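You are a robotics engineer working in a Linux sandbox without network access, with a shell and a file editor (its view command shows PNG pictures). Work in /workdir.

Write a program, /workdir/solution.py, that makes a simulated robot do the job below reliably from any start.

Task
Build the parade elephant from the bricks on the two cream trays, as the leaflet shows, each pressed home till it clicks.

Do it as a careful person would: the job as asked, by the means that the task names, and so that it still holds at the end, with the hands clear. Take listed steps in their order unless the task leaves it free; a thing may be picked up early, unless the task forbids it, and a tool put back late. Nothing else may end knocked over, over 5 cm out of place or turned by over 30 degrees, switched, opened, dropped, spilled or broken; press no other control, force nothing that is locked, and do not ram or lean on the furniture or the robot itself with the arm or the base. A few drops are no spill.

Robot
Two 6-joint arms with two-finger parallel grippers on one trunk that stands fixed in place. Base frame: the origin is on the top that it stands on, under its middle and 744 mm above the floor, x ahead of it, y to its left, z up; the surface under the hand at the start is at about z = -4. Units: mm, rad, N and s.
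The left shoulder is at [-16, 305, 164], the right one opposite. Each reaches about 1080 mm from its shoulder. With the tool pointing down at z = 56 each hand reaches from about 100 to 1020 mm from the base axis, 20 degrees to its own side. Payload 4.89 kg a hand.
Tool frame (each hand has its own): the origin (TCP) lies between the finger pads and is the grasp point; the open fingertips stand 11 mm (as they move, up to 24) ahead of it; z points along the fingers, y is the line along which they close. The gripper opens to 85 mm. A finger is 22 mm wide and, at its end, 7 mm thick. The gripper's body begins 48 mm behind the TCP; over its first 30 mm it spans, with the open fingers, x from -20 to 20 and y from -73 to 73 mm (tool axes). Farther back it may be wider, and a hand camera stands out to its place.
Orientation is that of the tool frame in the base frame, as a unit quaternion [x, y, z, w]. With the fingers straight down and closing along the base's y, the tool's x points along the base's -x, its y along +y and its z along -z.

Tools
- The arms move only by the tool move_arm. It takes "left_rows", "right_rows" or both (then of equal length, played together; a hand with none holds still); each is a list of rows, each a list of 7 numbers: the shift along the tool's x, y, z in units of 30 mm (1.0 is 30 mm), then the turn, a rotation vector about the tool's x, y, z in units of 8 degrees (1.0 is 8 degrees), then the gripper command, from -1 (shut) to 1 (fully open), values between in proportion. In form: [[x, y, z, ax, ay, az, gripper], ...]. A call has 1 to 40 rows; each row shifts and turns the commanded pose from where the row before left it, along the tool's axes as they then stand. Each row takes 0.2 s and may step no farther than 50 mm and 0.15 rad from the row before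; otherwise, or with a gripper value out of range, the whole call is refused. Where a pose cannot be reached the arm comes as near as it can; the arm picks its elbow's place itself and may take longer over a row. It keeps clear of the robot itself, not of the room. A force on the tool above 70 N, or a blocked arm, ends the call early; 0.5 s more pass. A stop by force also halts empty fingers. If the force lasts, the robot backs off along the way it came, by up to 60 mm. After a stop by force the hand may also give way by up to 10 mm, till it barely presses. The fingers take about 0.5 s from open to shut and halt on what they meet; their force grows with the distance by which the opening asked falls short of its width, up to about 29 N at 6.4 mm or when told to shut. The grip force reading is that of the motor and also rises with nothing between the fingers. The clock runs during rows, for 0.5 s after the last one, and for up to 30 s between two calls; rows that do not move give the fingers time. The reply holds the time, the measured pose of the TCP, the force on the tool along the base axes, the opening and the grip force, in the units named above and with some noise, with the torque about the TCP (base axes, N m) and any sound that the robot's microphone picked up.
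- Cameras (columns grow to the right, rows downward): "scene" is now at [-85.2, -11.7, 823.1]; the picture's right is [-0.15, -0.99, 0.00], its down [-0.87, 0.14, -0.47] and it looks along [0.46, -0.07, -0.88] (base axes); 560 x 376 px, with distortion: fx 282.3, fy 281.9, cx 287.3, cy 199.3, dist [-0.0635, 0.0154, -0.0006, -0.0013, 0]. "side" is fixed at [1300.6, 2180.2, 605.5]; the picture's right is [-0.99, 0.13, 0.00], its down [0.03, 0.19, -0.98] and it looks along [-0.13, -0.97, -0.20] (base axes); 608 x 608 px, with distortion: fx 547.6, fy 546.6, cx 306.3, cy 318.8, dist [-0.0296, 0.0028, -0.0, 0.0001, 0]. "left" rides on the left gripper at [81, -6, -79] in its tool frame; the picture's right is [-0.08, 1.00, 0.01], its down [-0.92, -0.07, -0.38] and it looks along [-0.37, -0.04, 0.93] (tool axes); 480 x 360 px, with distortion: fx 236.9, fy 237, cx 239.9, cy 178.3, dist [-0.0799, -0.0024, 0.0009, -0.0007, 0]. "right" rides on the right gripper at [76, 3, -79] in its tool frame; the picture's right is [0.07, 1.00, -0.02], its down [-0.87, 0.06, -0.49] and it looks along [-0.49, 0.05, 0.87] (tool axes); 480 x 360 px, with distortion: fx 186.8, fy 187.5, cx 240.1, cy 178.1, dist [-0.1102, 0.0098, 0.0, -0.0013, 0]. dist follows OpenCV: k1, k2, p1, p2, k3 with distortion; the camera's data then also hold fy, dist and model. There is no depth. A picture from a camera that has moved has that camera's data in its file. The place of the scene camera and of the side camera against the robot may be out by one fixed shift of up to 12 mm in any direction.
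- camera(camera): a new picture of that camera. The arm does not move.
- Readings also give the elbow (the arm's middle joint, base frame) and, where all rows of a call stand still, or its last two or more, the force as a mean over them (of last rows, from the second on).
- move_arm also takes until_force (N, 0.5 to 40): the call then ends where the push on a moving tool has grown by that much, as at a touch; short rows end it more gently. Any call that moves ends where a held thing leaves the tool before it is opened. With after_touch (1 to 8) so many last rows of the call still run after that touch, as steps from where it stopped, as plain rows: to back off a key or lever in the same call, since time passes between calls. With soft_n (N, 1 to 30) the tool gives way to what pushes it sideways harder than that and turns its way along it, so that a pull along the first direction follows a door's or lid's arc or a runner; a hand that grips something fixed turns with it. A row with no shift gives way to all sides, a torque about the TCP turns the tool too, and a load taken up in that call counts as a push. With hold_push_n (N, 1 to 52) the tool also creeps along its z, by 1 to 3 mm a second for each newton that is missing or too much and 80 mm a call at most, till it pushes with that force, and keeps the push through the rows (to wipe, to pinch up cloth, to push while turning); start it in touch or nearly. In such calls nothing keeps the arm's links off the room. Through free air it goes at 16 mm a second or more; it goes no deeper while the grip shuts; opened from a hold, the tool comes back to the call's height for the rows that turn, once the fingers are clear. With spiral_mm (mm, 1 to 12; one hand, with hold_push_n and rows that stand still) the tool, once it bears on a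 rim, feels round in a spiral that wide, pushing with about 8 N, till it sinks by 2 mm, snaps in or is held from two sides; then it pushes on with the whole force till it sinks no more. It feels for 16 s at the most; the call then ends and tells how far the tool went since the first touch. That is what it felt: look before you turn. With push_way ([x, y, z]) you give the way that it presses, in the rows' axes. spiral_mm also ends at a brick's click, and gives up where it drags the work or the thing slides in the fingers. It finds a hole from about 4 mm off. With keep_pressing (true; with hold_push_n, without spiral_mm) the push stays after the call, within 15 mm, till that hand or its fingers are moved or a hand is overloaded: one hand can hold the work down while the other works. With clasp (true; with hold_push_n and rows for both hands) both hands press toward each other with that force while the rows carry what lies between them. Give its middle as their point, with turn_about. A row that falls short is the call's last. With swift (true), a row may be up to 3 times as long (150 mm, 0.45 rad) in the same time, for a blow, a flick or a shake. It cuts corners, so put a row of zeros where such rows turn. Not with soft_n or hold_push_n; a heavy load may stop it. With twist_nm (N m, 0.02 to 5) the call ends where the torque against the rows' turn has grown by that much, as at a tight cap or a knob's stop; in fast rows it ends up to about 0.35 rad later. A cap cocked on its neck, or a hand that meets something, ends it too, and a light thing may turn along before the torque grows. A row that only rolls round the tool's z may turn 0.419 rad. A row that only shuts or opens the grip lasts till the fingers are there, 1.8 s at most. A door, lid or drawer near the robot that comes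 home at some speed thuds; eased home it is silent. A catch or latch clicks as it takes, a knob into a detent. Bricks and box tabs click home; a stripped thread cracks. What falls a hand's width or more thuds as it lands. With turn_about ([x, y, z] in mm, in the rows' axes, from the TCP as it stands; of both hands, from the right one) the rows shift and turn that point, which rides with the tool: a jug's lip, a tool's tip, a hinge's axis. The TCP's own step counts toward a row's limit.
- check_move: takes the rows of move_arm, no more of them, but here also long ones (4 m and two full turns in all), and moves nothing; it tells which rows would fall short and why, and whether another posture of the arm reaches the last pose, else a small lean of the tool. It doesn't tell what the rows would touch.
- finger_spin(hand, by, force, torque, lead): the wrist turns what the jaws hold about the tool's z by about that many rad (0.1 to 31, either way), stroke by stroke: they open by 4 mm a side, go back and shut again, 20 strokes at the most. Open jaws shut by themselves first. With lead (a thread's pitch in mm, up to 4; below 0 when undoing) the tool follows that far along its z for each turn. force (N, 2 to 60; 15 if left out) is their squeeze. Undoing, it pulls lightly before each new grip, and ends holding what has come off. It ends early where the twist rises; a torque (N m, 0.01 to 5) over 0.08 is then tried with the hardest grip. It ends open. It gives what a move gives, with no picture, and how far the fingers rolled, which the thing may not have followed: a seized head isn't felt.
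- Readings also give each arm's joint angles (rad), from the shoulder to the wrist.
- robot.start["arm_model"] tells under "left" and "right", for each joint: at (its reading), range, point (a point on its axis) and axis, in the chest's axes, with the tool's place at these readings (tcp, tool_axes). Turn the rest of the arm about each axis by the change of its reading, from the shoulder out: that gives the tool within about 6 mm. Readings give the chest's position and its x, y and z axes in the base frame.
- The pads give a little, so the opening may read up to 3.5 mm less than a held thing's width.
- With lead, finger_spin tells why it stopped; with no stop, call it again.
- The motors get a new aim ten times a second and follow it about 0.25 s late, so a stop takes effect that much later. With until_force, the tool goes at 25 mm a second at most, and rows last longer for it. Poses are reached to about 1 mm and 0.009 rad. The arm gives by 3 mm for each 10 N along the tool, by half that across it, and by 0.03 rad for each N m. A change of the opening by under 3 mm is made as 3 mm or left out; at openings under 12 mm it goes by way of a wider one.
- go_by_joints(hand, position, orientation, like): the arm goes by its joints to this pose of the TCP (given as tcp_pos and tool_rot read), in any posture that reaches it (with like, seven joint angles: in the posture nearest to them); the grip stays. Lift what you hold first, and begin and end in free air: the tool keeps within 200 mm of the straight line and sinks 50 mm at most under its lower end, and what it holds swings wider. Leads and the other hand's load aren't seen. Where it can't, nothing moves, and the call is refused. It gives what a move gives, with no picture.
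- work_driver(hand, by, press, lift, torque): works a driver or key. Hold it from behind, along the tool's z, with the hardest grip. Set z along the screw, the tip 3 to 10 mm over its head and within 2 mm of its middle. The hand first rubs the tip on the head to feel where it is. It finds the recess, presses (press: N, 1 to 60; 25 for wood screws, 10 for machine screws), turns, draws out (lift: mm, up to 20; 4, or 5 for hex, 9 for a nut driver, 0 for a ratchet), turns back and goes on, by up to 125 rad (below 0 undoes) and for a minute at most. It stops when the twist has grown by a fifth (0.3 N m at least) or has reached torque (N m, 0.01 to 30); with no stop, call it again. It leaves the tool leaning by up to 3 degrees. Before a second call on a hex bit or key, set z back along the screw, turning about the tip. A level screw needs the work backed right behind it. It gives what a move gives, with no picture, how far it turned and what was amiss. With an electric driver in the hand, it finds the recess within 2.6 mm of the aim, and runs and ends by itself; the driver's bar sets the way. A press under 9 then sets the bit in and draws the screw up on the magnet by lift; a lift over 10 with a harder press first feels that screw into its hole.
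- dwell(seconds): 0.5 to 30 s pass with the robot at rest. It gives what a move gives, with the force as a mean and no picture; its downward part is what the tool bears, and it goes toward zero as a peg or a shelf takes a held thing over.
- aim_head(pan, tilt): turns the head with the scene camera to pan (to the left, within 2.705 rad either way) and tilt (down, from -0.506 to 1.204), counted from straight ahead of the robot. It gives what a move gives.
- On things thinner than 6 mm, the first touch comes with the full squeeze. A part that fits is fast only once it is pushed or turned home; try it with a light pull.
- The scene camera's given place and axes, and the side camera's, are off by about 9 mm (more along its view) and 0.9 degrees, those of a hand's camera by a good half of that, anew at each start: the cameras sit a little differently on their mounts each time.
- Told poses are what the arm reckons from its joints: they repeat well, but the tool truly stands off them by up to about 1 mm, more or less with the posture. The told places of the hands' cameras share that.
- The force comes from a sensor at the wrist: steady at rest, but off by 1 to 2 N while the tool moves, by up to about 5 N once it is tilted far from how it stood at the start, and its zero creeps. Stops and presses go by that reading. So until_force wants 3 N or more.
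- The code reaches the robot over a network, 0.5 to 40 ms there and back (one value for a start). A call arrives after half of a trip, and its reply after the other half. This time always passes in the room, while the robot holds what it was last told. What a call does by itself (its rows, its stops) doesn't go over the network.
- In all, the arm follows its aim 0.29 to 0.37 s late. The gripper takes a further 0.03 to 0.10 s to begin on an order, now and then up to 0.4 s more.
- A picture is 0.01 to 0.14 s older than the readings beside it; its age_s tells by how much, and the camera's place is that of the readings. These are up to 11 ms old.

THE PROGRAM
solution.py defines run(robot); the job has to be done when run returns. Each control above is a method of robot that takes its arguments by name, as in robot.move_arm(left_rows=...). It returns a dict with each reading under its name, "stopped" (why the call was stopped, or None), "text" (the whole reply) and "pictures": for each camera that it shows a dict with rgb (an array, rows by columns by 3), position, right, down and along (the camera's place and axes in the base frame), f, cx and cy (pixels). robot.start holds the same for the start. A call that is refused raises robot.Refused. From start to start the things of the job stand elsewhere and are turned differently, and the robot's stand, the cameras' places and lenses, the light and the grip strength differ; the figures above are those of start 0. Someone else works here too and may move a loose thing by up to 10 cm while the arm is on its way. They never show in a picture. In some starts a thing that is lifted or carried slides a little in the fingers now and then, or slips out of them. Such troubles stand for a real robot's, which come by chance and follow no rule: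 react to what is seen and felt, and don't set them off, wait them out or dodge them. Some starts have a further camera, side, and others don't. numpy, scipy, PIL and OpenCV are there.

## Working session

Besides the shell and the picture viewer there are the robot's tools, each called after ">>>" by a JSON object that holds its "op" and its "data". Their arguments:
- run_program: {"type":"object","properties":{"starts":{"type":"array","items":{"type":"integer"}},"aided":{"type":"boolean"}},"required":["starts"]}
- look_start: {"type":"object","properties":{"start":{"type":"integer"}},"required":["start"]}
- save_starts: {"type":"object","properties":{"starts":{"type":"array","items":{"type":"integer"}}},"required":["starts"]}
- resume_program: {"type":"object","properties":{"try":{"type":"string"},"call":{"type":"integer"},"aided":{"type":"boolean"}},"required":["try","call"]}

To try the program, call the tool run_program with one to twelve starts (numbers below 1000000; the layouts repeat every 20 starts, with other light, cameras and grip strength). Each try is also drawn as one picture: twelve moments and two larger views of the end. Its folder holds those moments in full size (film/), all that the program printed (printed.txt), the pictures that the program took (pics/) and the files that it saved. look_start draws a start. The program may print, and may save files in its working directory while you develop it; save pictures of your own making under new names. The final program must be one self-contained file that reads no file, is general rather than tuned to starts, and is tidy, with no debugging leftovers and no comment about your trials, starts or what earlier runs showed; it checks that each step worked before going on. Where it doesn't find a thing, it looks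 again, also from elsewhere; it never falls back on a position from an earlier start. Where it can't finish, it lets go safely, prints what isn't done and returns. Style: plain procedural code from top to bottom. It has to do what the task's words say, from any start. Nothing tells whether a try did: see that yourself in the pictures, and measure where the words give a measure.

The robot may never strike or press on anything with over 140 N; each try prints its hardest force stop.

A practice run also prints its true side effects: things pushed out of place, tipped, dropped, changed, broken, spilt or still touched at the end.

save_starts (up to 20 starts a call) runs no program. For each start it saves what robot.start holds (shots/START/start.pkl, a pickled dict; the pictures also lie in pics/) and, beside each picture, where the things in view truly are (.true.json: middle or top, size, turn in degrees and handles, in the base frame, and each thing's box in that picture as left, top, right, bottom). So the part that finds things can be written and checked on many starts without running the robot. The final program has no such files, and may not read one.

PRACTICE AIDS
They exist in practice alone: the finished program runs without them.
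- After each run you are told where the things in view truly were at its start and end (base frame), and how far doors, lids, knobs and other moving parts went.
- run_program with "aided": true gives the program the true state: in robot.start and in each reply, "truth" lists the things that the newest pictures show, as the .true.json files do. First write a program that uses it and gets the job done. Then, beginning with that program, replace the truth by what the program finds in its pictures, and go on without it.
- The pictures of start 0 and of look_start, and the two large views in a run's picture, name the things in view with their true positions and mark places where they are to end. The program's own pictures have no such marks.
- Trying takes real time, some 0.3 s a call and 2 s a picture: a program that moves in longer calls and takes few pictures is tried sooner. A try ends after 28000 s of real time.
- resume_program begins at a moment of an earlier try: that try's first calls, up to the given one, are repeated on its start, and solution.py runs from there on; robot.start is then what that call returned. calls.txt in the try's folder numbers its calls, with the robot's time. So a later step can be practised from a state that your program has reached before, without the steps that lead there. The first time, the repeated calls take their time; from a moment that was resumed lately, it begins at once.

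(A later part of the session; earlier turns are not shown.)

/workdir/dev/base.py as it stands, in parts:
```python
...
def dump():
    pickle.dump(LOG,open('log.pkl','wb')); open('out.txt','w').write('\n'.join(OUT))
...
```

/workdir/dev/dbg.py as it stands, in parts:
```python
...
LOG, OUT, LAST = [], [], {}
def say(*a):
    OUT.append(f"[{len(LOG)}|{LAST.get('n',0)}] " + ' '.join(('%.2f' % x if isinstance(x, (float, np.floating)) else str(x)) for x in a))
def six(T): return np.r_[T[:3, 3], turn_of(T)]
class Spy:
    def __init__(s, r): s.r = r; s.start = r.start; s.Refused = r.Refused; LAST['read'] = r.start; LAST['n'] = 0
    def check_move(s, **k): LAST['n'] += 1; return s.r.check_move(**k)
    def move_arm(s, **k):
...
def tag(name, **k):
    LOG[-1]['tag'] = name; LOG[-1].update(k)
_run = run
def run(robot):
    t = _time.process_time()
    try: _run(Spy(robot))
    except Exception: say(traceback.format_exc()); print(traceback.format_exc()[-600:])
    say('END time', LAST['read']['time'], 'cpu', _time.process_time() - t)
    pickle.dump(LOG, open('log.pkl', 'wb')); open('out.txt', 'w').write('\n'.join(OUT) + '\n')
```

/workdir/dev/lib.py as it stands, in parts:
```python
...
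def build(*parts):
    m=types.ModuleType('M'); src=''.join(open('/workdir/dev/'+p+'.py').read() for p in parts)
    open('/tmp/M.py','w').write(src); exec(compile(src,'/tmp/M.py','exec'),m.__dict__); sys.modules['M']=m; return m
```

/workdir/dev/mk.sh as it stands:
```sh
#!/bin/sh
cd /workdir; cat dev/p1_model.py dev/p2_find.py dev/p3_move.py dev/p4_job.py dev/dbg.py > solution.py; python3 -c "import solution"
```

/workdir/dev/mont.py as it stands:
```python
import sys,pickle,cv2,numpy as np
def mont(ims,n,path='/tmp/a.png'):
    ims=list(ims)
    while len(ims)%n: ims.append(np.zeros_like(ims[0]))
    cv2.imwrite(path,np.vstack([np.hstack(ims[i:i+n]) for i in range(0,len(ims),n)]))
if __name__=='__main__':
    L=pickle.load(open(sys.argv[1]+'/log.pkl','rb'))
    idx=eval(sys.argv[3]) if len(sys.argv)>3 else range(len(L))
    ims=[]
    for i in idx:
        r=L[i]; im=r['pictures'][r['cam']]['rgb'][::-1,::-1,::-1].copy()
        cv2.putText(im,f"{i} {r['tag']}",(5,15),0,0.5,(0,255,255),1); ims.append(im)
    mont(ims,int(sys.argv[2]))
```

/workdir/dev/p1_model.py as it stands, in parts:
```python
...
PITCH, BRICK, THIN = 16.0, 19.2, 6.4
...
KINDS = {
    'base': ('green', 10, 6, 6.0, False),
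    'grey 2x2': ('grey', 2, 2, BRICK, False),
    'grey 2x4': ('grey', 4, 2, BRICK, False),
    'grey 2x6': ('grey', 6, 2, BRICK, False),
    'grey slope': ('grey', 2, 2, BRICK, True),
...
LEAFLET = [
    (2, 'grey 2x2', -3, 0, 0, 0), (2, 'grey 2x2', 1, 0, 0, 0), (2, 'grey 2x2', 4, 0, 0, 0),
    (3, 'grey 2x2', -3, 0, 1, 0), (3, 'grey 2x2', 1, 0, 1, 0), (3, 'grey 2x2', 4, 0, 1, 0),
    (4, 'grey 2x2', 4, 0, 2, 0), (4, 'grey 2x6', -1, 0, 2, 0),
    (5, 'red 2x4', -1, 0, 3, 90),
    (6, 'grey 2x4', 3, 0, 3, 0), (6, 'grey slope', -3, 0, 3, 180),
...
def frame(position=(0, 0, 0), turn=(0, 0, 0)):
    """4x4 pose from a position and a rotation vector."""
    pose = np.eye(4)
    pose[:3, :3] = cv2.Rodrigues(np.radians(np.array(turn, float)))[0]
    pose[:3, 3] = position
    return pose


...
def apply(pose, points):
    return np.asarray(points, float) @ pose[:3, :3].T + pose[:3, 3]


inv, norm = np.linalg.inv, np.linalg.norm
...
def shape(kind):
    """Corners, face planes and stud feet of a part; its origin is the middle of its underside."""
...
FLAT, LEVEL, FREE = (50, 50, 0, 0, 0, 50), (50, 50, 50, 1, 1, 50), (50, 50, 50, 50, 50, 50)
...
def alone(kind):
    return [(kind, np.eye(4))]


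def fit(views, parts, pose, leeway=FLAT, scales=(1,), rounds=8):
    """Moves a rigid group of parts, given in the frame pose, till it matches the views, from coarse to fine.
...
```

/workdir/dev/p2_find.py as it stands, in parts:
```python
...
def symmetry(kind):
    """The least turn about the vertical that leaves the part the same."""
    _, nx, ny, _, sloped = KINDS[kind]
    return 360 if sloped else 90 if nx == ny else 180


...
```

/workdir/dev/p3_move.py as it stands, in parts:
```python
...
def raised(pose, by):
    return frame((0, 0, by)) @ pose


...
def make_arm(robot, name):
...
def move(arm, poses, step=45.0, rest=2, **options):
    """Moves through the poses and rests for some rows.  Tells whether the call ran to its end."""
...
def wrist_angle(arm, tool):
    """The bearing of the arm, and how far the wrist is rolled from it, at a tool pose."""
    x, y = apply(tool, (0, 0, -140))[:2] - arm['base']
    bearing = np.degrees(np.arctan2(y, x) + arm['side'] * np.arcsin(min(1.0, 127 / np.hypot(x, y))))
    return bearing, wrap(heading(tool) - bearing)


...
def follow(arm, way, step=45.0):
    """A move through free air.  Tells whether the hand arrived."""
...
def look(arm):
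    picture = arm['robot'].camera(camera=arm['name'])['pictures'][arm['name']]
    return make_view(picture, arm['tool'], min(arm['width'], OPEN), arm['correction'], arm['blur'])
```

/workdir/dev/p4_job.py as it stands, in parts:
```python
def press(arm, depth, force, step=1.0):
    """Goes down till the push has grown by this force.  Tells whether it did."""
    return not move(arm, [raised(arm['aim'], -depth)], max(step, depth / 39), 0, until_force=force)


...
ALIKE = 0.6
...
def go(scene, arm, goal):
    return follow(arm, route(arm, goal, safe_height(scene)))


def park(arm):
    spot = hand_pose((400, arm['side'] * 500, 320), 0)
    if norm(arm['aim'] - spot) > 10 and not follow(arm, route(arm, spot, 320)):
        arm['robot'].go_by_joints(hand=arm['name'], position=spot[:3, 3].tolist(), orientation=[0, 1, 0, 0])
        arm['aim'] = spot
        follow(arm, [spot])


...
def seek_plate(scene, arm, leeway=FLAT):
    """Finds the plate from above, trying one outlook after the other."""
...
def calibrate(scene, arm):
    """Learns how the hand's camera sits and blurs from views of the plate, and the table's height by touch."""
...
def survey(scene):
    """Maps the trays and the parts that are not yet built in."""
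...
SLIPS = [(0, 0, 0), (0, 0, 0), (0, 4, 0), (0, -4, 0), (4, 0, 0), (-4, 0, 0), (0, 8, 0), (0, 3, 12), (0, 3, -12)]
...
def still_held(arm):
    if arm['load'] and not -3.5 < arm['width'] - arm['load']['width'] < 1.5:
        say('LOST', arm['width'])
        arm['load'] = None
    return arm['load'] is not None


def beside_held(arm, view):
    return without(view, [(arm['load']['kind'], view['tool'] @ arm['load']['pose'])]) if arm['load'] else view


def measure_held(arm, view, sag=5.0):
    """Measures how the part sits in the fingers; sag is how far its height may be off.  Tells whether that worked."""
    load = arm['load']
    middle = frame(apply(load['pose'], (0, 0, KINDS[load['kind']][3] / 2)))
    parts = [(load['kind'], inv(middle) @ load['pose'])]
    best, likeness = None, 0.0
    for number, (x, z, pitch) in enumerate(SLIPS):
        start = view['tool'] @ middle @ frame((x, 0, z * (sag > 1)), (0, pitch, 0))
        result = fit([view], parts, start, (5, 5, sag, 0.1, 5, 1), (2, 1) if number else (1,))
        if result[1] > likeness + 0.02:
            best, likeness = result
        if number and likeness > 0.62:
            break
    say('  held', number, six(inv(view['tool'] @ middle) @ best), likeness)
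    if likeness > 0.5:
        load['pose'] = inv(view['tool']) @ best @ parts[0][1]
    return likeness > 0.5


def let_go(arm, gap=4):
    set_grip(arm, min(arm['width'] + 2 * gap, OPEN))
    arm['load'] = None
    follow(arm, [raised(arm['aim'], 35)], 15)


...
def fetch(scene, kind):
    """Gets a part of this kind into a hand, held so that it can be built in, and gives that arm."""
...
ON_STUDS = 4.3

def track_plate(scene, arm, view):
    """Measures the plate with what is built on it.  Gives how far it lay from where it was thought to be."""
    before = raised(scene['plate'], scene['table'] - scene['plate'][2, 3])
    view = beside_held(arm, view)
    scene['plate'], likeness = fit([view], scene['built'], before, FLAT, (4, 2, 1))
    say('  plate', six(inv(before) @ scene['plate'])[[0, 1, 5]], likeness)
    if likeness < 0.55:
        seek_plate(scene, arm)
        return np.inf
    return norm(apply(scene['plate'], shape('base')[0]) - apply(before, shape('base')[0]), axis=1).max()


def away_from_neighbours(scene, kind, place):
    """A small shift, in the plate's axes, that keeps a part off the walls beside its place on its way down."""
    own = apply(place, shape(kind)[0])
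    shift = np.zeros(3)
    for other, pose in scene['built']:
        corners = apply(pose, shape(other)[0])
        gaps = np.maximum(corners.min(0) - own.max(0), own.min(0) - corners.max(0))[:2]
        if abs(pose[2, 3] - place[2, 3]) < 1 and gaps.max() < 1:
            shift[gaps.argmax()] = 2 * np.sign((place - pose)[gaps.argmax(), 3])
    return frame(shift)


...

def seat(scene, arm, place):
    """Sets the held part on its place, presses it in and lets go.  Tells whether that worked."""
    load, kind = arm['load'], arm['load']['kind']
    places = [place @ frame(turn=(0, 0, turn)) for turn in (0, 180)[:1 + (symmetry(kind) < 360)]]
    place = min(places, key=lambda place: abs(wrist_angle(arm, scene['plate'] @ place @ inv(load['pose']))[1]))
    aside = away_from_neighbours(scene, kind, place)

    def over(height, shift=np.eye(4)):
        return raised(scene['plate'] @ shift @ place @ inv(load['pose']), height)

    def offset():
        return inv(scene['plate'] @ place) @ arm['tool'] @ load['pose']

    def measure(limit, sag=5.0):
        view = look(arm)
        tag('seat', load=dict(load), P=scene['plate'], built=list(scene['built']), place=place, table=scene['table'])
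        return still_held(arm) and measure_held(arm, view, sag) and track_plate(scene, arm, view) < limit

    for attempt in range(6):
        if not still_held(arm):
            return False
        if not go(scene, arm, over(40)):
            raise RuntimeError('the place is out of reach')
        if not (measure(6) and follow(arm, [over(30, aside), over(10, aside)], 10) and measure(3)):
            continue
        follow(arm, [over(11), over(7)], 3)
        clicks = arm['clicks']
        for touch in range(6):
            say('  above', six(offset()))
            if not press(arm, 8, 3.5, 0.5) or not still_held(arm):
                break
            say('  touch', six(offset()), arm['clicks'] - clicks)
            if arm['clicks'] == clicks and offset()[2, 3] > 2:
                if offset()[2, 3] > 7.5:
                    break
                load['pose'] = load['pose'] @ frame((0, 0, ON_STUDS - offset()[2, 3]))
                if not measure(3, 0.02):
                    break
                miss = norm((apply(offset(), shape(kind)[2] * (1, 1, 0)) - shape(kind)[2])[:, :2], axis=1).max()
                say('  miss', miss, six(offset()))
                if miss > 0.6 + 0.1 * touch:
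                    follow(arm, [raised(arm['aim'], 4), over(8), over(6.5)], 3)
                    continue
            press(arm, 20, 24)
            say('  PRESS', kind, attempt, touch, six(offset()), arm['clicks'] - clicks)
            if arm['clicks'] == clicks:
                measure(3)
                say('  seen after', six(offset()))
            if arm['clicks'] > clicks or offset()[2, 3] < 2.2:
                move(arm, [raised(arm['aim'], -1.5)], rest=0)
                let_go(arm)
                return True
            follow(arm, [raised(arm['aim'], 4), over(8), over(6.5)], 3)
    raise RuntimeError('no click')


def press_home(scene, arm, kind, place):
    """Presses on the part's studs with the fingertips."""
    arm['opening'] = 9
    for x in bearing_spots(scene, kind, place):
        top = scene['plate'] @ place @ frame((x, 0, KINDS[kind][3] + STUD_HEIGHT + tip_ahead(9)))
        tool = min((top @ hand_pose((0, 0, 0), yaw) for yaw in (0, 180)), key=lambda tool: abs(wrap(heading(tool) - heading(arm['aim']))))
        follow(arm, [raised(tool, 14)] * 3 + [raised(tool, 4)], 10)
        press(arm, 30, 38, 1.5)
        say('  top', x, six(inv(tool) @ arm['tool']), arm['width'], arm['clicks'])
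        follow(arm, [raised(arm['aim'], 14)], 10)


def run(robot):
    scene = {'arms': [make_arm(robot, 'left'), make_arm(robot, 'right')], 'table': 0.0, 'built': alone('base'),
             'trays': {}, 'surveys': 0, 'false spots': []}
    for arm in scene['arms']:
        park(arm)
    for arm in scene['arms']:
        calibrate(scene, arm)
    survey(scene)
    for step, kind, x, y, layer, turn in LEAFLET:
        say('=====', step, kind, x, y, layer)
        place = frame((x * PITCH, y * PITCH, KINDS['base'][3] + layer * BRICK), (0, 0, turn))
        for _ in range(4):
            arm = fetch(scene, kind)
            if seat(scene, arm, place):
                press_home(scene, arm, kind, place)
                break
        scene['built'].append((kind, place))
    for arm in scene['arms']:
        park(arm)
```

>>> {"op": "run_program", "data": {"starts": [4], "aided": true}}

```text
start 4: the program ran to its end; ended at 512 s after 341 calls; force stops 0; side effects: elephant is still touched; picture: runs/012_start4/film.png
truly, at the start (base frame, mm): green base plate middle [380.0, 28.0, 2.0], turned 27.0 degrees; grey two-by-two brick middle [401.0, -209.0, 12.0], turned 87.0 degrees; grey two-by-two brick middle [430.0, -131.0, 12.0], turned 33.0 degrees; grey two-by-two brick middle [472.0, 357.0, 12.0], turned 142.0 degrees; grey two-by-two brick middle [456.0, 309.0, 12.0], turned 156.0 degrees; grey two-by-two brick middle [306.0, 402.0, 12.0], turned -106.0 degrees; grey two-by-two brick middle [280.0, -186.0, 12.0], turned -108.0 degrees; grey two-by-six brick middle [368.0, -131.0, 12.0], turned 92.0 degrees; grey two-by-two brick middle [197.0, 162.0, 8.0], turned -87.0 degrees; red two-by-four brick middle [319.0, -127.0, 12.0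], turned -90.0 degrees; grey two-by-two sloped brick middle [393.0, 239.0, 12.0], turned 62.0 degrees; grey two-by-four brick middle [456.0, 214.0, 12.0], turned -93.0 degrees; pink two-by-two sloped brick middle [262.0, -309.0, 12.0], turned -177.0 degrees; pink two-by-two sloped brick middle [421.0, 391.0, 12.0], turned 79.0 degrees; grey two-by-two sloped brick middle [346.0, 301.0, 12.0], turned -24.0 degrees; yellow two-by-two brick middle [253.0, -139.0, 12.0], turned 11.0 degrees
truly, at the end (base frame, mm): green base plate middle [376.0, -80.0, 161.0], turned 0.0 degrees; grey two-by-two brick middle [338.0, -80.0, 204.0], turned 90.0 degrees; grey two-by-two brick middle [441.0, -80.0, 158.0], turned 0.0 degrees; grey two-by-two brick middle [333.0, -80.0, 186.0], turned 90.0 degrees; grey two-by-two brick middle [395.0, -80.0, 170.0], turned 180.0 degrees; grey two-by-two brick middle [400.0, -80.0, 188.0], turned -90.0 degrees; grey two-by-two brick middle [446.0, -80.0, 176.0], turned -180.0 degrees; grey two-by-six brick middle [375.0, -80.0, 218.0], turned 180.0 degrees; grey two-by-two brick middle [451.0, -80.0, 195.0], turned -90.0 degrees; red two-by-four brick middle [319.0, -127.0, 12.0], turned -90.0 degrees; grey two-by-two sloped brick middle [393.0, 239.0, 12.0], turned 62.0 degrees; grey two-by-four brick middle [456.0, 214.0, 12.0], turned -93.0 degrees; pink two-by-two sloped brick middle [262.0, -309.0, 12.0], turned -177.0 degrees; pink two-by-two sloped brick middle [421.0, 391.0, 12.0], turned 79.0 degrees; grey two-by-two sloped brick middle [346.0, 301.0, 12.0], turned -24.0 degrees; yellow two-by-two brick middle [253.0, -139.0, 12.0], turned 11.0 degrees
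Traceback (most recent call last):
  File "solution.py", line 1135, in run
    try: _run(Spy(robot))
         ~~~~^^^^^^^^^^^^
  File "solution.py", line 1099, in run
    if seat(scene, arm, place):
       ~~~~^^^^^^^^^^^^^^^^^^^
  File "solution.py", line 1071, in seat
    raise RuntimeError('no click')
RuntimeError: no click
```

```bash
cd /workdir && grep -vE "beside|  plate|  held" runs/012_start4/out.txt | cut -c1-170 | head -150
```

```text
[1|7] seek plate [375.05  23.14  -7.06   0.86   1.16  27.34] 0.89
[6|22] calib 5 0.09 [378.54  27.99  -5.39   0.     0.    26.41]
[6|26] calibrated [ 0.95  3.15 -1.7  -0.21  0.51  0.93] -3.51 0.80
[7|31] seek plate [382.23  32.81  -9.16  -2.45  -0.85  27.6 ] 0.91
[12|46] calib 5 0.10 [379.02  27.72  -4.14   0.     0.    26.96]
[12|50] calibrated [-4.04 -1.14 -5.36  0.23 -0.2   0.62] -3.37 0.80
[22|82] SURVEY [('grey 2x6', [366.0, -128.0]), ('grey 2x4', [456.0, 214.0]), ('orange plate', [404.0, -302.0]), ('red 2x4', [318.0, -126.0]), ('grey 2x2', [402.0, -206.0]
[22|82] ===== 2 grey 2x2 -3 0 0
[23|85] inspect grey 2x2 [471.14 355.92  50.63] 0.83
[23|86] grasp (0, 0, 6.5, 5, 0, 0, np.float64(7.0)) True
[24|88]   pre [ 0.46 -0.43 -0.   -0.   -0.    0.14] 0.88
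[24|91]   gripped 31.60 [ 0.3  -0.45 -0.1   0.1  -0.21  0.06]
[26|98]   above [ 0.1   0.11  6.77  0.19 -0.16  0.15]
[26|99]   touch [-0.12 -0.11  3.97  0.19 -0.16  0.15] 0
[27|100]   miss 0.40 [-0.36  0.04  4.3   0.21 -0.65  0.21]
[27|101] HEARD click
[27|101]   PRESS grey 2x2 0 0 [-0.11 -0.77  1.3   0.02 -0.96  0.21] 1
[27|106]   top 0 [ 0.05 -0.77  0.19  0.06  0.25  0.11] 8.80 1
[27|107] ===== 2 grey 2x2 1 0 0
[28|110] inspect grey 2x2 [455.18 308.27  66.01] 0.88
[28|111] grasp (270, 0, 6.5, 5, 0, 0, np.float64(20.7)) True
[29|113]   pre [-0.51 -0.11 -0.    0.    0.   -0.08] 0.86
[29|116]   gripped 31.60 [-0.23  0.02  0.4   0.22 -0.05  0.14]
[31|123]   above [0.02 0.07 6.82 0.16 0.11 0.18]
[31|124]   touch [0.06 0.16 3.62 0.16 0.11 0.18] 0
[32|125]   miss 0.34 [-0.33  0.01  4.31  0.2   0.21 -0.1 ]
[32|126] HEARD click
[32|126]   PRESS grey 2x2 0 0 [ 0.1  -0.84  1.3   0.19 -0.38 -0.1 ] 1
[32|128] HEARD pop
[32|131] HEARD click
[32|131]   top 0 [-0.1  -0.46  0.49 -0.25  0.06  0.12] 8.40 2
[32|132] ===== 2 grey 2x2 4 0 0
[33|137] inspect grey 2x2 [ 429.23 -131.03   32.27] 0.86
[33|138] grasp (0, 0, 6.5, 5, 0, 0, np.float64(16.0)) True
[34|140]   pre [ 0.2  -0.16 -0.   -0.   -0.   -0.53] 0.87
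[34|143]   gripped 31.60 [ 0.43  0.31 -0.26  0.11  0.03  0.11]
[36|150]   above [ 0.21 -0.14  6.99 -0.02 -0.11  0.16]
[36|151]   touch [ 0.25 -0.27  3.29 -0.02 -0.11  0.16] 0
[37|152]   miss 0.49 [-0.44  0.03  4.31  0.    0.33  0.27]
[37|153] HEARD click
[37|153]   PRESS grey 2x2 0 0 [-0.07  0.2   1.21 -0.02  0.22  0.27] 1
[37|158]   top 0 [-0.6   0.17 -0.17  0.2   0.16 -0.08] 8.80 1
[37|159] ===== 3 grey 2x2 -3 0 1
[38|162] inspect grey 2x2 [ 400.51 -208.98   86.09] 0.89
[38|163] grasp (270, 0, 6.5, 5, 0, 0, np.float64(5.8)) True
[39|165]   pre [-0.24 -0.61 -0.   -0.    0.   -0.12] 0.90
[39|168]   gripped 31.60 [-0.28  0.1   0.44 -0.23  0.01  0.1 ]
[41|175]   above [-0.33 -0.26  6.65  0.06  0.3  -0.19]
[41|176]   touch [-0.33 -0.26  4.15  0.06  0.3  -0.19] 0
[42|177]   miss 0.14 [-0.08  0.07  4.3   0.1  -0.27 -0.19]
[42|178] HEARD click
[42|178]   PRESS grey 2x2 0 0 [ 1.2   0.94  1.2  -0.01 -1.19 -0.19] 1
[42|183]   top 0 [ 0.01  0.21 -0.07  0.31  0.19  0.13] 8.80 2
[42|184] ===== 3 grey 2x2 1 0 1
[43|189] inspect grey slope [392.38 238.52  61.18] 0.85
[44|192] inspect grey slope [345.55 300.   -25.06] 0.86
[45|195] inspect grey 2x2 [305.34 402.    72.83] 0.85
[45|196] grasp (270, 0, 6.5, 5, 0, 0, np.float64(3.7)) True
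[46|198]   pre [-0.17  0.01 -0.    0.   -0.   -0.26] 0.82
[46|201]   gripped 31.60 [-0.29  0.62 -1.6   0.03  0.23 -0.03]
[48|208]   above [-0.08  0.22  7.75 -0.2  -0.05  0.02]
[48|209]   touch [-0.26 -0.58  4.35 -0.2  -0.05  0.02] 0
[49|210]   miss 0.56 [-0.2  -0.48  4.3  -0.18 -0.28  0.18]
[49|211] HEARD click
[49|211]   PRESS grey 2x2 0 0 [ 0.15 -0.19  0.2   0.1  -0.58  0.18] 1
[49|216]   top 0 [ 0.15 -0.52  0.09  0.06  0.25 -0.13] 8.80 3
[49|217] ===== 3 grey 2x2 4 0 1
[50|222] inspect grey 2x2 [ 279.06 -186.29   71.46] 0.87
[50|223] grasp (0, 0, 6.5, 5, 0, 0, np.float64(7.6)) True
[51|225]   pre [ 0.4  -0.6   0.   -0.   -0.   -0.46] 0.85
[51|228]   gripped 31.60 [ 0.44  0.02 -0.06 -0.12 -0.23  0.18]
[53|235]   above [ 0.06 -0.1   6.33 -0.    0.25  0.07]
[53|236]   touch [ 0.15 -0.14  5.83 -0.    0.25  0.07] 0
[54|237]   miss 2.21 [ 2.17  0.02  4.35  0.04 -1.25 -0.22]
[54|238]   above [ 0.09 -0.54  6.73  0.05 -0.19 -0.22]
[54|239]   touch [ 0.26 -0.25  3.43 -0.06 -0.17 -0.33] 0
[55|240]   miss 0.82 [-0.76 -0.05  4.31 -0.04  0.95  0.4 ]
[55|241]   above [-0.06  0.39  6.51  0.03 -0.25  0.04]
[55|242]   touch [ 0.15  0.26  4.21  0.06 -0.13  0.04] 0
[56|243]   miss 0.68 [-0.63  0.11  4.3   0.08 -0.54 -0.26]
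[56|244] HEARD click
[56|244]   PRESS grey 2x2 0 2 [-0.34  0.33  1.   -0.01 -0.4  -0.26] 1
[56|249]   top 0 [-0.04  0.3  -0.17 -0.14  0.08 -0.03] 8.80 3
[56|250] ===== 4 grey 2x2 4 0 2
[57|255] inspect grey 2x2 [195.71 161.73   2.5 ] 0.86
[57|256] grasp (0, 0, 6.5, 5, 0, 0, np.float64(32.7)) True
[58|258]   pre [ 0.05 -0.02 -0.   -0.   -0.    0.5 ] 0.86
[58|261]   gripped 31.60 [-0.18 -0.34  0.5  -0.   -0.   -0.02]
[60|268]   above [-0.19 -0.67  7.13  0.02  0.32  0.18]
[60|269]   touch [-0.41 -0.45  4.13  0.02  0.32  0.18] 0
[61|270]   miss 0.80 [-0.49 -0.55  4.31  0.02  0.55  0.29]
[61|271]   above [-0.31 -0.86  6.81 -0.23  0.02 -0.18]
[61|272]   touch [-0.3  -0.58  4.51 -0.12 -0.01 -0.18] 0
[62|273]   miss 0.83 [-0.61 -0.51  4.31 -0.13  0.19 -0.15]
[62|274]   above [-0.47  0.41  6.4   0.18  0.   -0.15]
[62|275]   touch [-0.34  0.23  4.2   0.18  0.   -0.15] 0
[63|276]   miss 0.50 [-0.35  0.27  4.3   0.15  0.05 -0.34]
[63|277]   PRESS grey 2x2 0 2 [ 0.29 -0.71  3.9  -0.09 -0.49 -0.22] 0
[64|278]   seen after [-0.3   0.02  4.46 -0.1  -0.69 -0.21]
[64|279]   above [ 0.08  0.46  6.76  0.23 -0.29  0.26]
[64|280]   touch [ 0.3   0.24  3.46  0.23 -0.29  0.26] 0
[65|281]   miss 0.65 [-0.57 -0.22  4.31  0.21  0.37  0.23]
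[65|282] HEARD click
[65|282]   PRESS grey 2x2 0 3 [-0.47 -0.52  1.31  0.04  0.17  0.23] 1
[65|287]   top 0 [ 0.05 -0.36  0.19  0.11  0.03 -0.15] 8.80 4
[65|288] ===== 4 grey 2x6 -1 0 2
[66|293] inspect grey 2x6 [ 367.53 -131.48   91.83] 0.87
[66|294] grasp (180, 0, 10.5, 2.5, 0, 0, np.float64(3.4)) True
[67|296]   pre [ 0.09  0.06  0.    0.    0.   -0.1 ] 0.78
[67|299]   gripped 31.60 [-0.01 -0.23  0.44  0.08  0.08  0.05]
[69|306]   above [ 0.15  0.09  7.09 -0.01 -0.09  0.07]
[69|307]   touch [0.26 0.23 4.19 0.02 0.02 0.07] 0
[71|311] seek plate [ 350.62 -131.49   -3.37   -0.      0.      4.17] 0.83
[73|317] seek plate [ 351.25 -130.83   -3.37    0.      0.      4.1 ] 0.83
[75|323] seek plate [ 350.97 -130.46   -3.37   -0.      0.      4.15] 0.83
[77|329] seek plate [ 350.86 -131.1    -3.37   -0.      0.      4.49] 0.84
[79|335] seek plate [ 350.72 -131.26   -3.37   -0.      0.      4.19] 0.83
[81|341] seek plate [ 350.54 -131.57   -3.37   -0.      0.      4.2 ] 0.83
[81|341] Traceback (most recent call last):
  File "solution.py", line 1135, in run
    try: _run(Spy(robot))
         ~~~~^^^^^^^^^^^^
  File "solution.py", line 1099, in run
    if seat(scene, arm, place):
       ~~~~^^^^^^^^^^^^^^^^^^^
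  File "solution.py", line 1071, in seat
    raise RuntimeError('no click')
RuntimeError: no click

[81|341] END time 511.90 cpu 50.26
```

```bash
cd /workdir && grep -E "^\[(5[2-6]|6[7-9]|7[0-2])\|" runs/012_start4/out.txt | cut -c1-170; rm -f /tmp/a.png; python3 dev/mont.py runs/012_start4 2 "[53,54,69,70]"
```

```text
[52|232]   held 1 [-1.42  0.16  1.24 -0.01 -0.81  0.66] 0.75
[52|232]   plate [ 0.13 -0.36  0.15] 0.84
[53|234]   held 1 [ 2.7  -0.02 -2.28 -0.01  1.32  0.23] 0.78
[53|234]   plate [ 0.1  -0.06  0.02] 0.82
[53|235]   above [ 0.06 -0.1   6.33 -0.    0.25  0.07]
[53|236]   touch [ 0.15 -0.14  5.83 -0.    0.25  0.07] 0
[54|237]   held 1 [-1.75  0.04 -0.03 -0.02 -1.49  0.27] 0.77
[54|237]   plate [-0.03 -0.11  0.02] 0.81
[54|237]   miss 2.21 [ 2.17  0.02  4.35  0.04 -1.25 -0.22]
[54|238]   above [ 0.09 -0.54  6.73  0.05 -0.19 -0.22]
[54|239]   touch [ 0.26 -0.25  3.43 -0.06 -0.17 -0.33] 0
[55|240]   held 1 [ 0.82 -0.28 -0.01 -0.03  1.11 -0.58] 0.76
[55|240]   plate [ 0.02 -0.31 -0.15] 0.81
[55|240]   miss 0.82 [-0.76 -0.05  4.31 -0.04  0.95  0.4 ]
[55|241]   above [-0.06  0.39  6.51  0.03 -0.25  0.04]
[55|242]   touch [ 0.15  0.26  4.21  0.06 -0.13  0.04] 0
[56|243]   held 1 [-0.13  0.41  0.   -0.01 -0.4   0.36] 0.76
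[56|243]   plate [ 0.97  0.64 -0.06] 0.81
[56|243]   miss 0.68 [-0.63  0.11  4.3   0.08 -0.54 -0.26]
[56|244] HEARD click
[56|244]   PRESS grey 2x2 0 2 [-0.34  0.33  1.   -0.01 -0.4  -0.26] 1
[56|249]   top 0 [-0.04  0.3  -0.17 -0.14  0.08 -0.03] 8.80 3
[56|250] ===== 4 grey 2x2 4 0 2
[67|296]   pre [ 0.09  0.06  0.    0.    0.   -0.1 ] 0.78
[67|299]   gripped 31.60 [-0.01 -0.23  0.44  0.08  0.08  0.05]
[68|303]   held 1 [-0.01 -0.33  0.21  0.05 -0.38  0.41] 0.78
[68|303]   plate [ 0.86 -1.69  0.34] 0.58
[69|305]   held 1 [ 0.14  0.12 -0.3   0.05 -0.03  0.12] 0.76
[69|305]   plate [0.12 0.22 0.07] 0.57
[69|306]   above [ 0.15  0.09  7.09 -0.01 -0.09  0.07]
[69|307]   touch [0.26 0.23 4.19 0.02 0.02 0.07] 0
[70|308]   held 1 [0.24 0.05 0.01 0.03 0.3  0.07] 0.76
[70|308]   plate [-0.09 -0.19  0.24] 0.53
[71|311] seek plate [ 350.62 -131.49   -3.37   -0.      0.      4.17] 0.83
[72|314]   held 1 [-0.08 -0.2   0.33  0.01 -0.04 -0.33] 0.76
[72|314]   plate [  5.33 -11.57   0.2 ] 0.43
```

View /tmp/a.png

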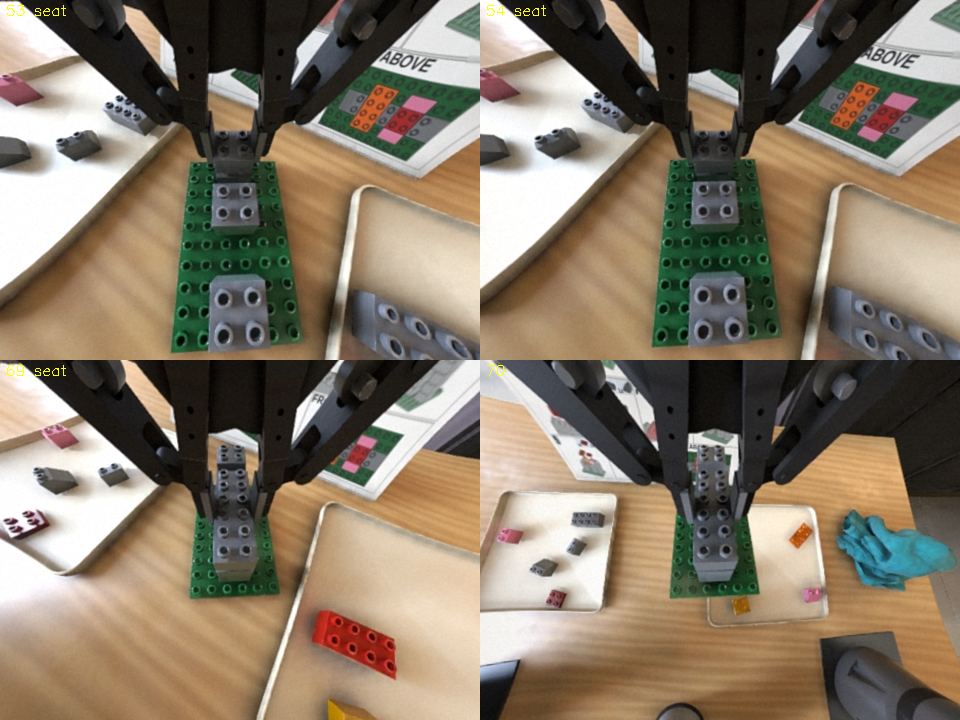

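```bash
cd /workdir && python3 - <<'EOF'
s=open('dev/p4_job.py').read()
a=s.index("def measure_held"); b=s.index("def let_go")
s=s[:a]+'''def measure_held(arm, view, slips=SLIPS):
    """Measures how the part sits in the fingers.  Its height is changed only where a slip explains the view better."""
    load = arm['load']
    middle = frame(apply(load['pose'], (0, 0, KINDS[load['kind']][3] / 2)))
    parts = [(load['kind'], inv(middle) @ load['pose'])]
    best, likeness = fit([view], parts, view['tool'] @ middle, (5, 5, 0.02, 0.1, 0.3, 1))
    say('  held', six(inv(view['tool'] @ middle) @ best), likeness)
    for x, z, pitch in slips:
        result = fit([view], parts, view['tool'] @ middle @ frame((x, 0, z), (0, pitch, 0)), (5, 5, 5, 0.1, 5, 1), (2, 1))
        say('     slip', six(inv(view['tool'] @ middle) @ result[0]), result[1])
        if result[1] > likeness + 0.04:
            best, likeness = result
            say('  SLIPPED', six(inv(view['tool'] @ middle) @ best), likeness)
        if likeness > ALIKE:
            break
    if likeness > 0.45:
        load['pose'] = inv(view['tool']) @ best @ parts[0][1]
    return likeness > 0.45


'''+s[b:]
a=s.index("def track_plate"); b=s.index("def away_from")
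s=s[:a]+'''def track_plate(scene, arm, view):
    """Measures the plate with what is built on it.  Tells whether it lies about where it was thought to be."""
    before = raised(scene['plate'], scene['table'] - scene['plate'][2, 3])
    view = beside_held(arm, view)
    pose, likeness = max((fit([view], scene['built'], before, FLAT, scales) for scales in [(1,), (4, 2, 1)]), key=lambda result: result[1])
    say('  plate', six(inv(before) @ pose)[[0, 1, 5]], likeness)
    moved = norm(apply(pose, shape('base')[0]) - apply(before, shape('base')[0]), axis=1).max()
    if likeness > (0.4 if moved < 2 else 0.55) and moved < 8:
        scene['plate'] = pose
    return scene['plate'] is pose


'''+s[b:]
a=s.index("def seat("); b=s.index("def press_home")
s=s[:a]+'''def seat(scene, arm, place):
    """Sets the held part on its place, presses it in and lets go.  Tells whether that worked."""
    load, kind = arm['load'], arm['load']['kind']
    places = [place @ frame(turn=(0, 0, turn)) for turn in (0, 180)[:1 + (symmetry(kind) < 360)]]
    place = min(places, key=lambda place: abs(wrist_angle(arm, scene['plate'] @ place @ inv(load['pose']))[1]))
    aside = away_from_neighbours(scene, kind, place)

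    def over(height, shift=np.eye(4)):
        return raised(scene['plate'] @ shift @ place @ inv(load['pose']), height)

    def offset():
        return inv(scene['plate'] @ place) @ arm['tool'] @ load['pose']

    def measure(slips=SLIPS):
        view = look(arm)
        tag('seat', load=dict(load), P=scene['plate'], built=list(scene['built']), place=place, table=scene['table'])
        return still_held(arm) and measure_held(arm, view, slips) and track_plate(scene, arm, view)

    for attempt in range(6):
        if not still_held(arm):
            return False
        if attempt:
            seek_plate(scene, arm)
        if not go(scene, arm, over(40)):
            raise RuntimeError('the place is out of reach')
        if not (measure() and follow(arm, [over(30, aside), over(10, aside)], 10) and measure()):
            continue
        follow(arm, [over(11), over(7)], 3)
        clicks = arm['clicks']
        for touch in range(8):
            say('  above', six(offset()))
            if not press(arm, 8, 3.5, 0.5) or not still_held(arm):
                break
            say('  touch', six(offset()), arm['clicks'] - clicks, arm['force'])
            if arm['clicks'] == clicks and offset()[2, 3] > 2:
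                load['pose'] = load['pose'] @ frame((0, 0, ON_STUDS - offset()[2, 3]))
                seen = measure([])
                miss = norm((apply(offset(), shape(kind)[2] * (1, 1, 0)) - shape(kind)[2])[:, :2], axis=1).max()
                say('  miss', miss, six(offset()))
                if seen and miss > 0.6 + 0.1 * touch:
                    follow(arm, [raised(arm['aim'], 3), over(7.5), over(6.5)], 3)
                    continue
            press(arm, 20, 24)
            say('  PRESS', kind, attempt, touch, six(offset()), arm['clicks'] - clicks, arm['force'])
            if arm['clicks'] == clicks:
                measure()
                say('  seen after', six(offset()))
            if arm['clicks'] > clicks or offset()[2, 3] < 2.2:
                move(arm, [raised(arm['aim'], -1.5)], rest=0)
                let_go(arm)
                return True
            follow(arm, [raised(arm['aim'], 3), over(7.5), over(6.5)], 3)
        raise RuntimeError('no click')
    raise RuntimeError('no click')


'''+s[b:]
a=s.index("def run(")
s=s[:a]+'''def build(scene):
    for step, kind, x, y, layer, turn in LEAFLET[len(scene['built']) - 1:]:
        say('=====', step, kind, x, y, layer)
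        keep(scene)
        place = frame((x * PITCH, y * PITCH, KINDS['base'][3] + layer * BRICK), (0, 0, turn))
        for _ in range(4):
            arm = fetch(scene, kind)
            if seat(scene, arm, place):
                press_home(scene, arm, kind, place)
                break
        scene['built'].append((kind, place))
    for arm in scene['arms']:
        park(arm)


def run(robot):
    scene = {'arms': [make_arm(robot, 'left'), make_arm(robot, 'right')], 'table': 0.0, 'built': alone('base'),
             'trays': {}, 'surveys': 0, 'false spots': []}
    for arm in scene['arms']:
        park(arm)
    for arm in scene['arms']:
        calibrate(scene, arm)
    survey(scene)
    build(scene)
'''
open('dev/p4_job.py','w').write(s)
d=open('dev/dbg.py').read()
d=d.replace("_run = run\n",'''STATES = {}
def keep(scene):
    robots = [a.pop('robot') for a in scene['arms']]
    STATES[LAST['n']] = pickle.dumps(scene)
    for a, r in zip(scene['arms'], robots): a['robot'] = r
RESUME = None
def resumed(robot):
    LAST['n'] = RESUME[0]
    scene = pickle.loads(RESUME[1])
    for a in scene['arms']: a['robot'] = robot
    build(scene)
_run = run
''')
d=d.replace("try: _run(Spy(robot))","try: (resumed if RESUME else _run)(Spy(robot))")
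d=d.replace("pickle.dump(LOG, open('log.pkl', 'wb'));","pickle.dump(LOG, open('log.pkl', 'wb')); pickle.dump(STATES, open('states.pkl', 'wb'));")
d=d.replace("    def check_move(","    def go_by_joints(s, **k): LAST['n'] += 1; say('BY JOINTS'); return s.r.go_by_joints(**k)\n    def check_move(")
open('dev/dbg.py','w').write(d)
open('dev/mk.sh','w').write('''#!/bin/sh
# mk.sh [RUN CALL]: debug build; with arguments, resumes from the state kept at that call
cd /workdir; cat dev/p1_model.py dev/p2_find.py dev/p3_move.py dev/p4_job.py dev/dbg.py > solution.py
[ -n "$1" ] && python3 -c "import pickle;print('RESUME =',($2,pickle.load(open('$1/states.pkl','rb'))[$2]))" >> solution.py
python3 -c "import solution"
''')
EOF
dev/mk.sh
```

```text
(no output)
```

>>> {"op": "run_program", "data": {"starts": [4,0], "aided": true}}

```text
start 4: the program ran to its end; ended at 1006 s after 646 calls; force stops 0; side effects: elephant is still touched; picture: runs/013_start4/film.png
truly, at the start (base frame, mm): green base plate middle [380.0, 28.0, 2.0], turned 27.0 degrees; grey two-by-two brick middle [401.0, -209.0, 12.0], turned 87.0 degrees; grey two-by-two brick middle [430.0, -131.0, 12.0], turned 33.0 degrees; grey two-by-two brick middle [472.0, 357.0, 12.0], turned 142.0 degrees; grey two-by-two brick middle [456.0, 309.0, 12.0], turned 156.0 degrees; grey two-by-two brick middle [306.0, 402.0, 12.0], turned -106.0 degrees; grey two-by-two brick middle [280.0, -186.0, 12.0], turned -108.0 degrees; grey two-by-six brick middle [368.0, -131.0, 12.0], turned 92.0 degrees; grey two-by-two brick middle [197.0, 162.0, 8.0], turned -87.0 degrees; red two-by-four brick middle [319.0, -127.0, 12.0], turned -90.0 degrees; grey two-by-two sloped brick middle [393.0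, 239.0, 12.0], turned 62.0 degrees; grey two-by-four brick middle [456.0, 214.0, 12.0], turned -93.0 degrees; pink two-by-two sloped brick middle [262.0, -309.0, 12.0], turned -177.0 degrees; pink two-by-two sloped brick middle [421.0, 391.0, 12.0], turned 79.0 degrees; grey two-by-two sloped brick middle [346.0, 301.0, 12.0], turned -24.0 degrees; yellow two-by-two brick middle [253.0, -139.0, 12.0], turned 11.0 degrees
truly, at the end (base frame, mm): green base plate middle [392.0, 17.0, 2.0], turned 25.0 degrees; grey two-by-two brick middle [450.0, 44.0, 14.0], turned 115.0 degrees; grey two-by-two brick middle [450.0, 44.0, 53.0], turned 26.0 degrees; grey two-by-two brick middle [349.0, -4.0, 14.0], turned 115.0 degrees; grey two-by-two brick middle [407.0, 23.0, 14.0], turned -155.0 degrees; grey two-by-two brick middle [349.0, -4.0, 34.0], turned -65.0 degrees; grey two-by-two brick middle [407.0, 23.0, 34.0], turned -155.0 degrees; grey two-by-six brick middle [378.0, 10.0, 53.0], turned -155.0 degrees; grey two-by-two brick middle [450.0, 44.0, 34.0], turned -65.0 degrees; red two-by-four brick middle [378.0, 10.0, 72.0], turned -65.0 degrees; grey two-by-two sloped brick middle [343.0, -4.0, 76.0], turned -148.0 degrees; grey two-by-four brick middle [436.0, 37.0, 72.0], turned -154.0 degrees; pink two-by-two sloped brick middle [415.0, 45.0, 91.0], turned 115.0 degrees; pink two-by-two sloped brick middle [429.0, 16.0, 91.0], turned -64.0 degrees; grey two-by-two sloped brick middle [456.0, 45.0, 98.0], turned 26.0 degrees; yellow two-by-two brick middle [378.0, 10.0, 91.0], turned 26.0 degrees
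Traceback (most recent call last):
  File "solution.py", line 1153, in run
    try: (resumed if RESUME else _run)(Spy(robot))
         ~~~~~~~~~~~~~~~~~~~~~~~~~~~~~^^^^^^^^^^^^
  File "solution.py", line 1110, in run
    build(scene)
    ~~~~~^^^^^^^
  File "solution.py", line 1094, in build
    if seat(scene, arm, place):
       ~~~~^^^^^^^^^^^^^^^^^^^
  File "solution.py", line 1071, in seat
    raise RuntimeError('no click')
RuntimeError: no click

start 0: the program ran to its end; ended at 796 s after 665 calls; force stops 0; side effects: none; picture: runs/013_start0/film.png
truly, at the start (base frame, mm): green base plate middle [304.0, -105.0, 1.0], turned -11.0 degrees; grey two-by-two brick middle [223.0, 271.0, 12.0], turned 7.0 degrees; grey two-by-two brick middle [436.0, 178.0, 12.0], turned 153.0 degrees; grey two-by-two brick middle [203.0, -395.0, 12.0], turned -5.0 degrees; grey two-by-two brick middle [363.0, 72.0, 12.0], turned -31.0 degrees; grey two-by-two brick middle [431.0, -382.0, 12.0], turned 32.0 degrees; grey two-by-two brick middle [341.0, 289.0, 12.0], turned -154.0 degrees; grey two-by-six brick middle [379.0, -464.0, 12.0], turned 112.0 degrees; grey two-by-two brick middle [42.0, 73.0, 8.0], turned -4.0 degrees; red two-by-four brick middle [335.0, -281.0, 12.0], turned 37.0 degrees; grey two-by-two sloped brick middle [217.0, -317.0, 12.0], turned -179.0 degrees; grey two-by-four brick middle [434.0, 263.0, 12.0], turned -174.0 degrees; pink two-by-two sloped brick middle [242.0, -434.0, 12.0], turned -135.0 degrees; pink two-by-two sloped brick middle [361.0, -352.0, 12.0], turned -4.0 degrees; grey two-by-two sloped brick middle [237.0, 131.0, 12.0], turned 128.0 degrees; yellow two-by-two brick middle [351.0, 147.0, 12.0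], turned -8.0 degrees
truly, at the end (base frame, mm): green base plate middle [309.0, -104.0, 1.0], turned -11.0 degrees; grey two-by-two brick middle [293.0, -101.0, 33.0], turned -11.0 degrees; grey two-by-two brick middle [356.0, -113.0, 14.0], turned 169.0 degrees; grey two-by-two brick middle [246.0, -92.0, 33.0], turned -11.0 degrees; grey two-by-two brick middle [246.0, -92.0, 14.0], turned -11.0 degrees; grey two-by-two brick middle [293.0, -101.0, 14.0], turned -11.0 degrees; grey two-by-two brick middle [356.0, -113.0, 33.0], turned -101.0 degrees; grey two-by-six brick middle [379.0, -464.0, 12.0], turned 112.0 degrees; grey two-by-two brick middle [42.0, 73.0, 8.0], turned -4.0 degrees; red two-by-four brick middle [335.0, -281.0, 12.0], turned 37.0 degrees; grey two-by-two sloped brick middle [217.0, -317.0, 12.0], turned -179.0 degrees; grey two-by-four brick middle [434.0, 263.0, 12.0], turned -174.0 degrees; pink two-by-two sloped brick middle [241.0, -434.0, 12.0], turned -135.0 degrees; pink two-by-two sloped brick middle [361.0, -352.0, 12.0], turned -4.0 degrees; grey two-by-two sloped brick middle [237.0, 131.0, 12.0], turned 128.0 degrees; yellow two-by-two brick middle [351.0, 147.0, 12.0], turned -8.0 degrees
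Traceback (most recent call last):
  File "solution.py", line 1153, in run
    try: (resumed if RESUME else _run)(Spy(robot))
         ~~~~~~~~~~~~~~~~~~~~~~~~~~~~~^^^^^^^^^^^^
  File "solution.py", line 1110, in run
    build(scene)
    ~~~~~^^^^^^^
  File "solution.py", line 1093, in build
    arm = fetch(scene, kind)
  File "solution.py", line 975, in fetch
    raise RuntimeError(f'no {kind} could be taken')
RuntimeError: no grey 2x2 could be taken
```

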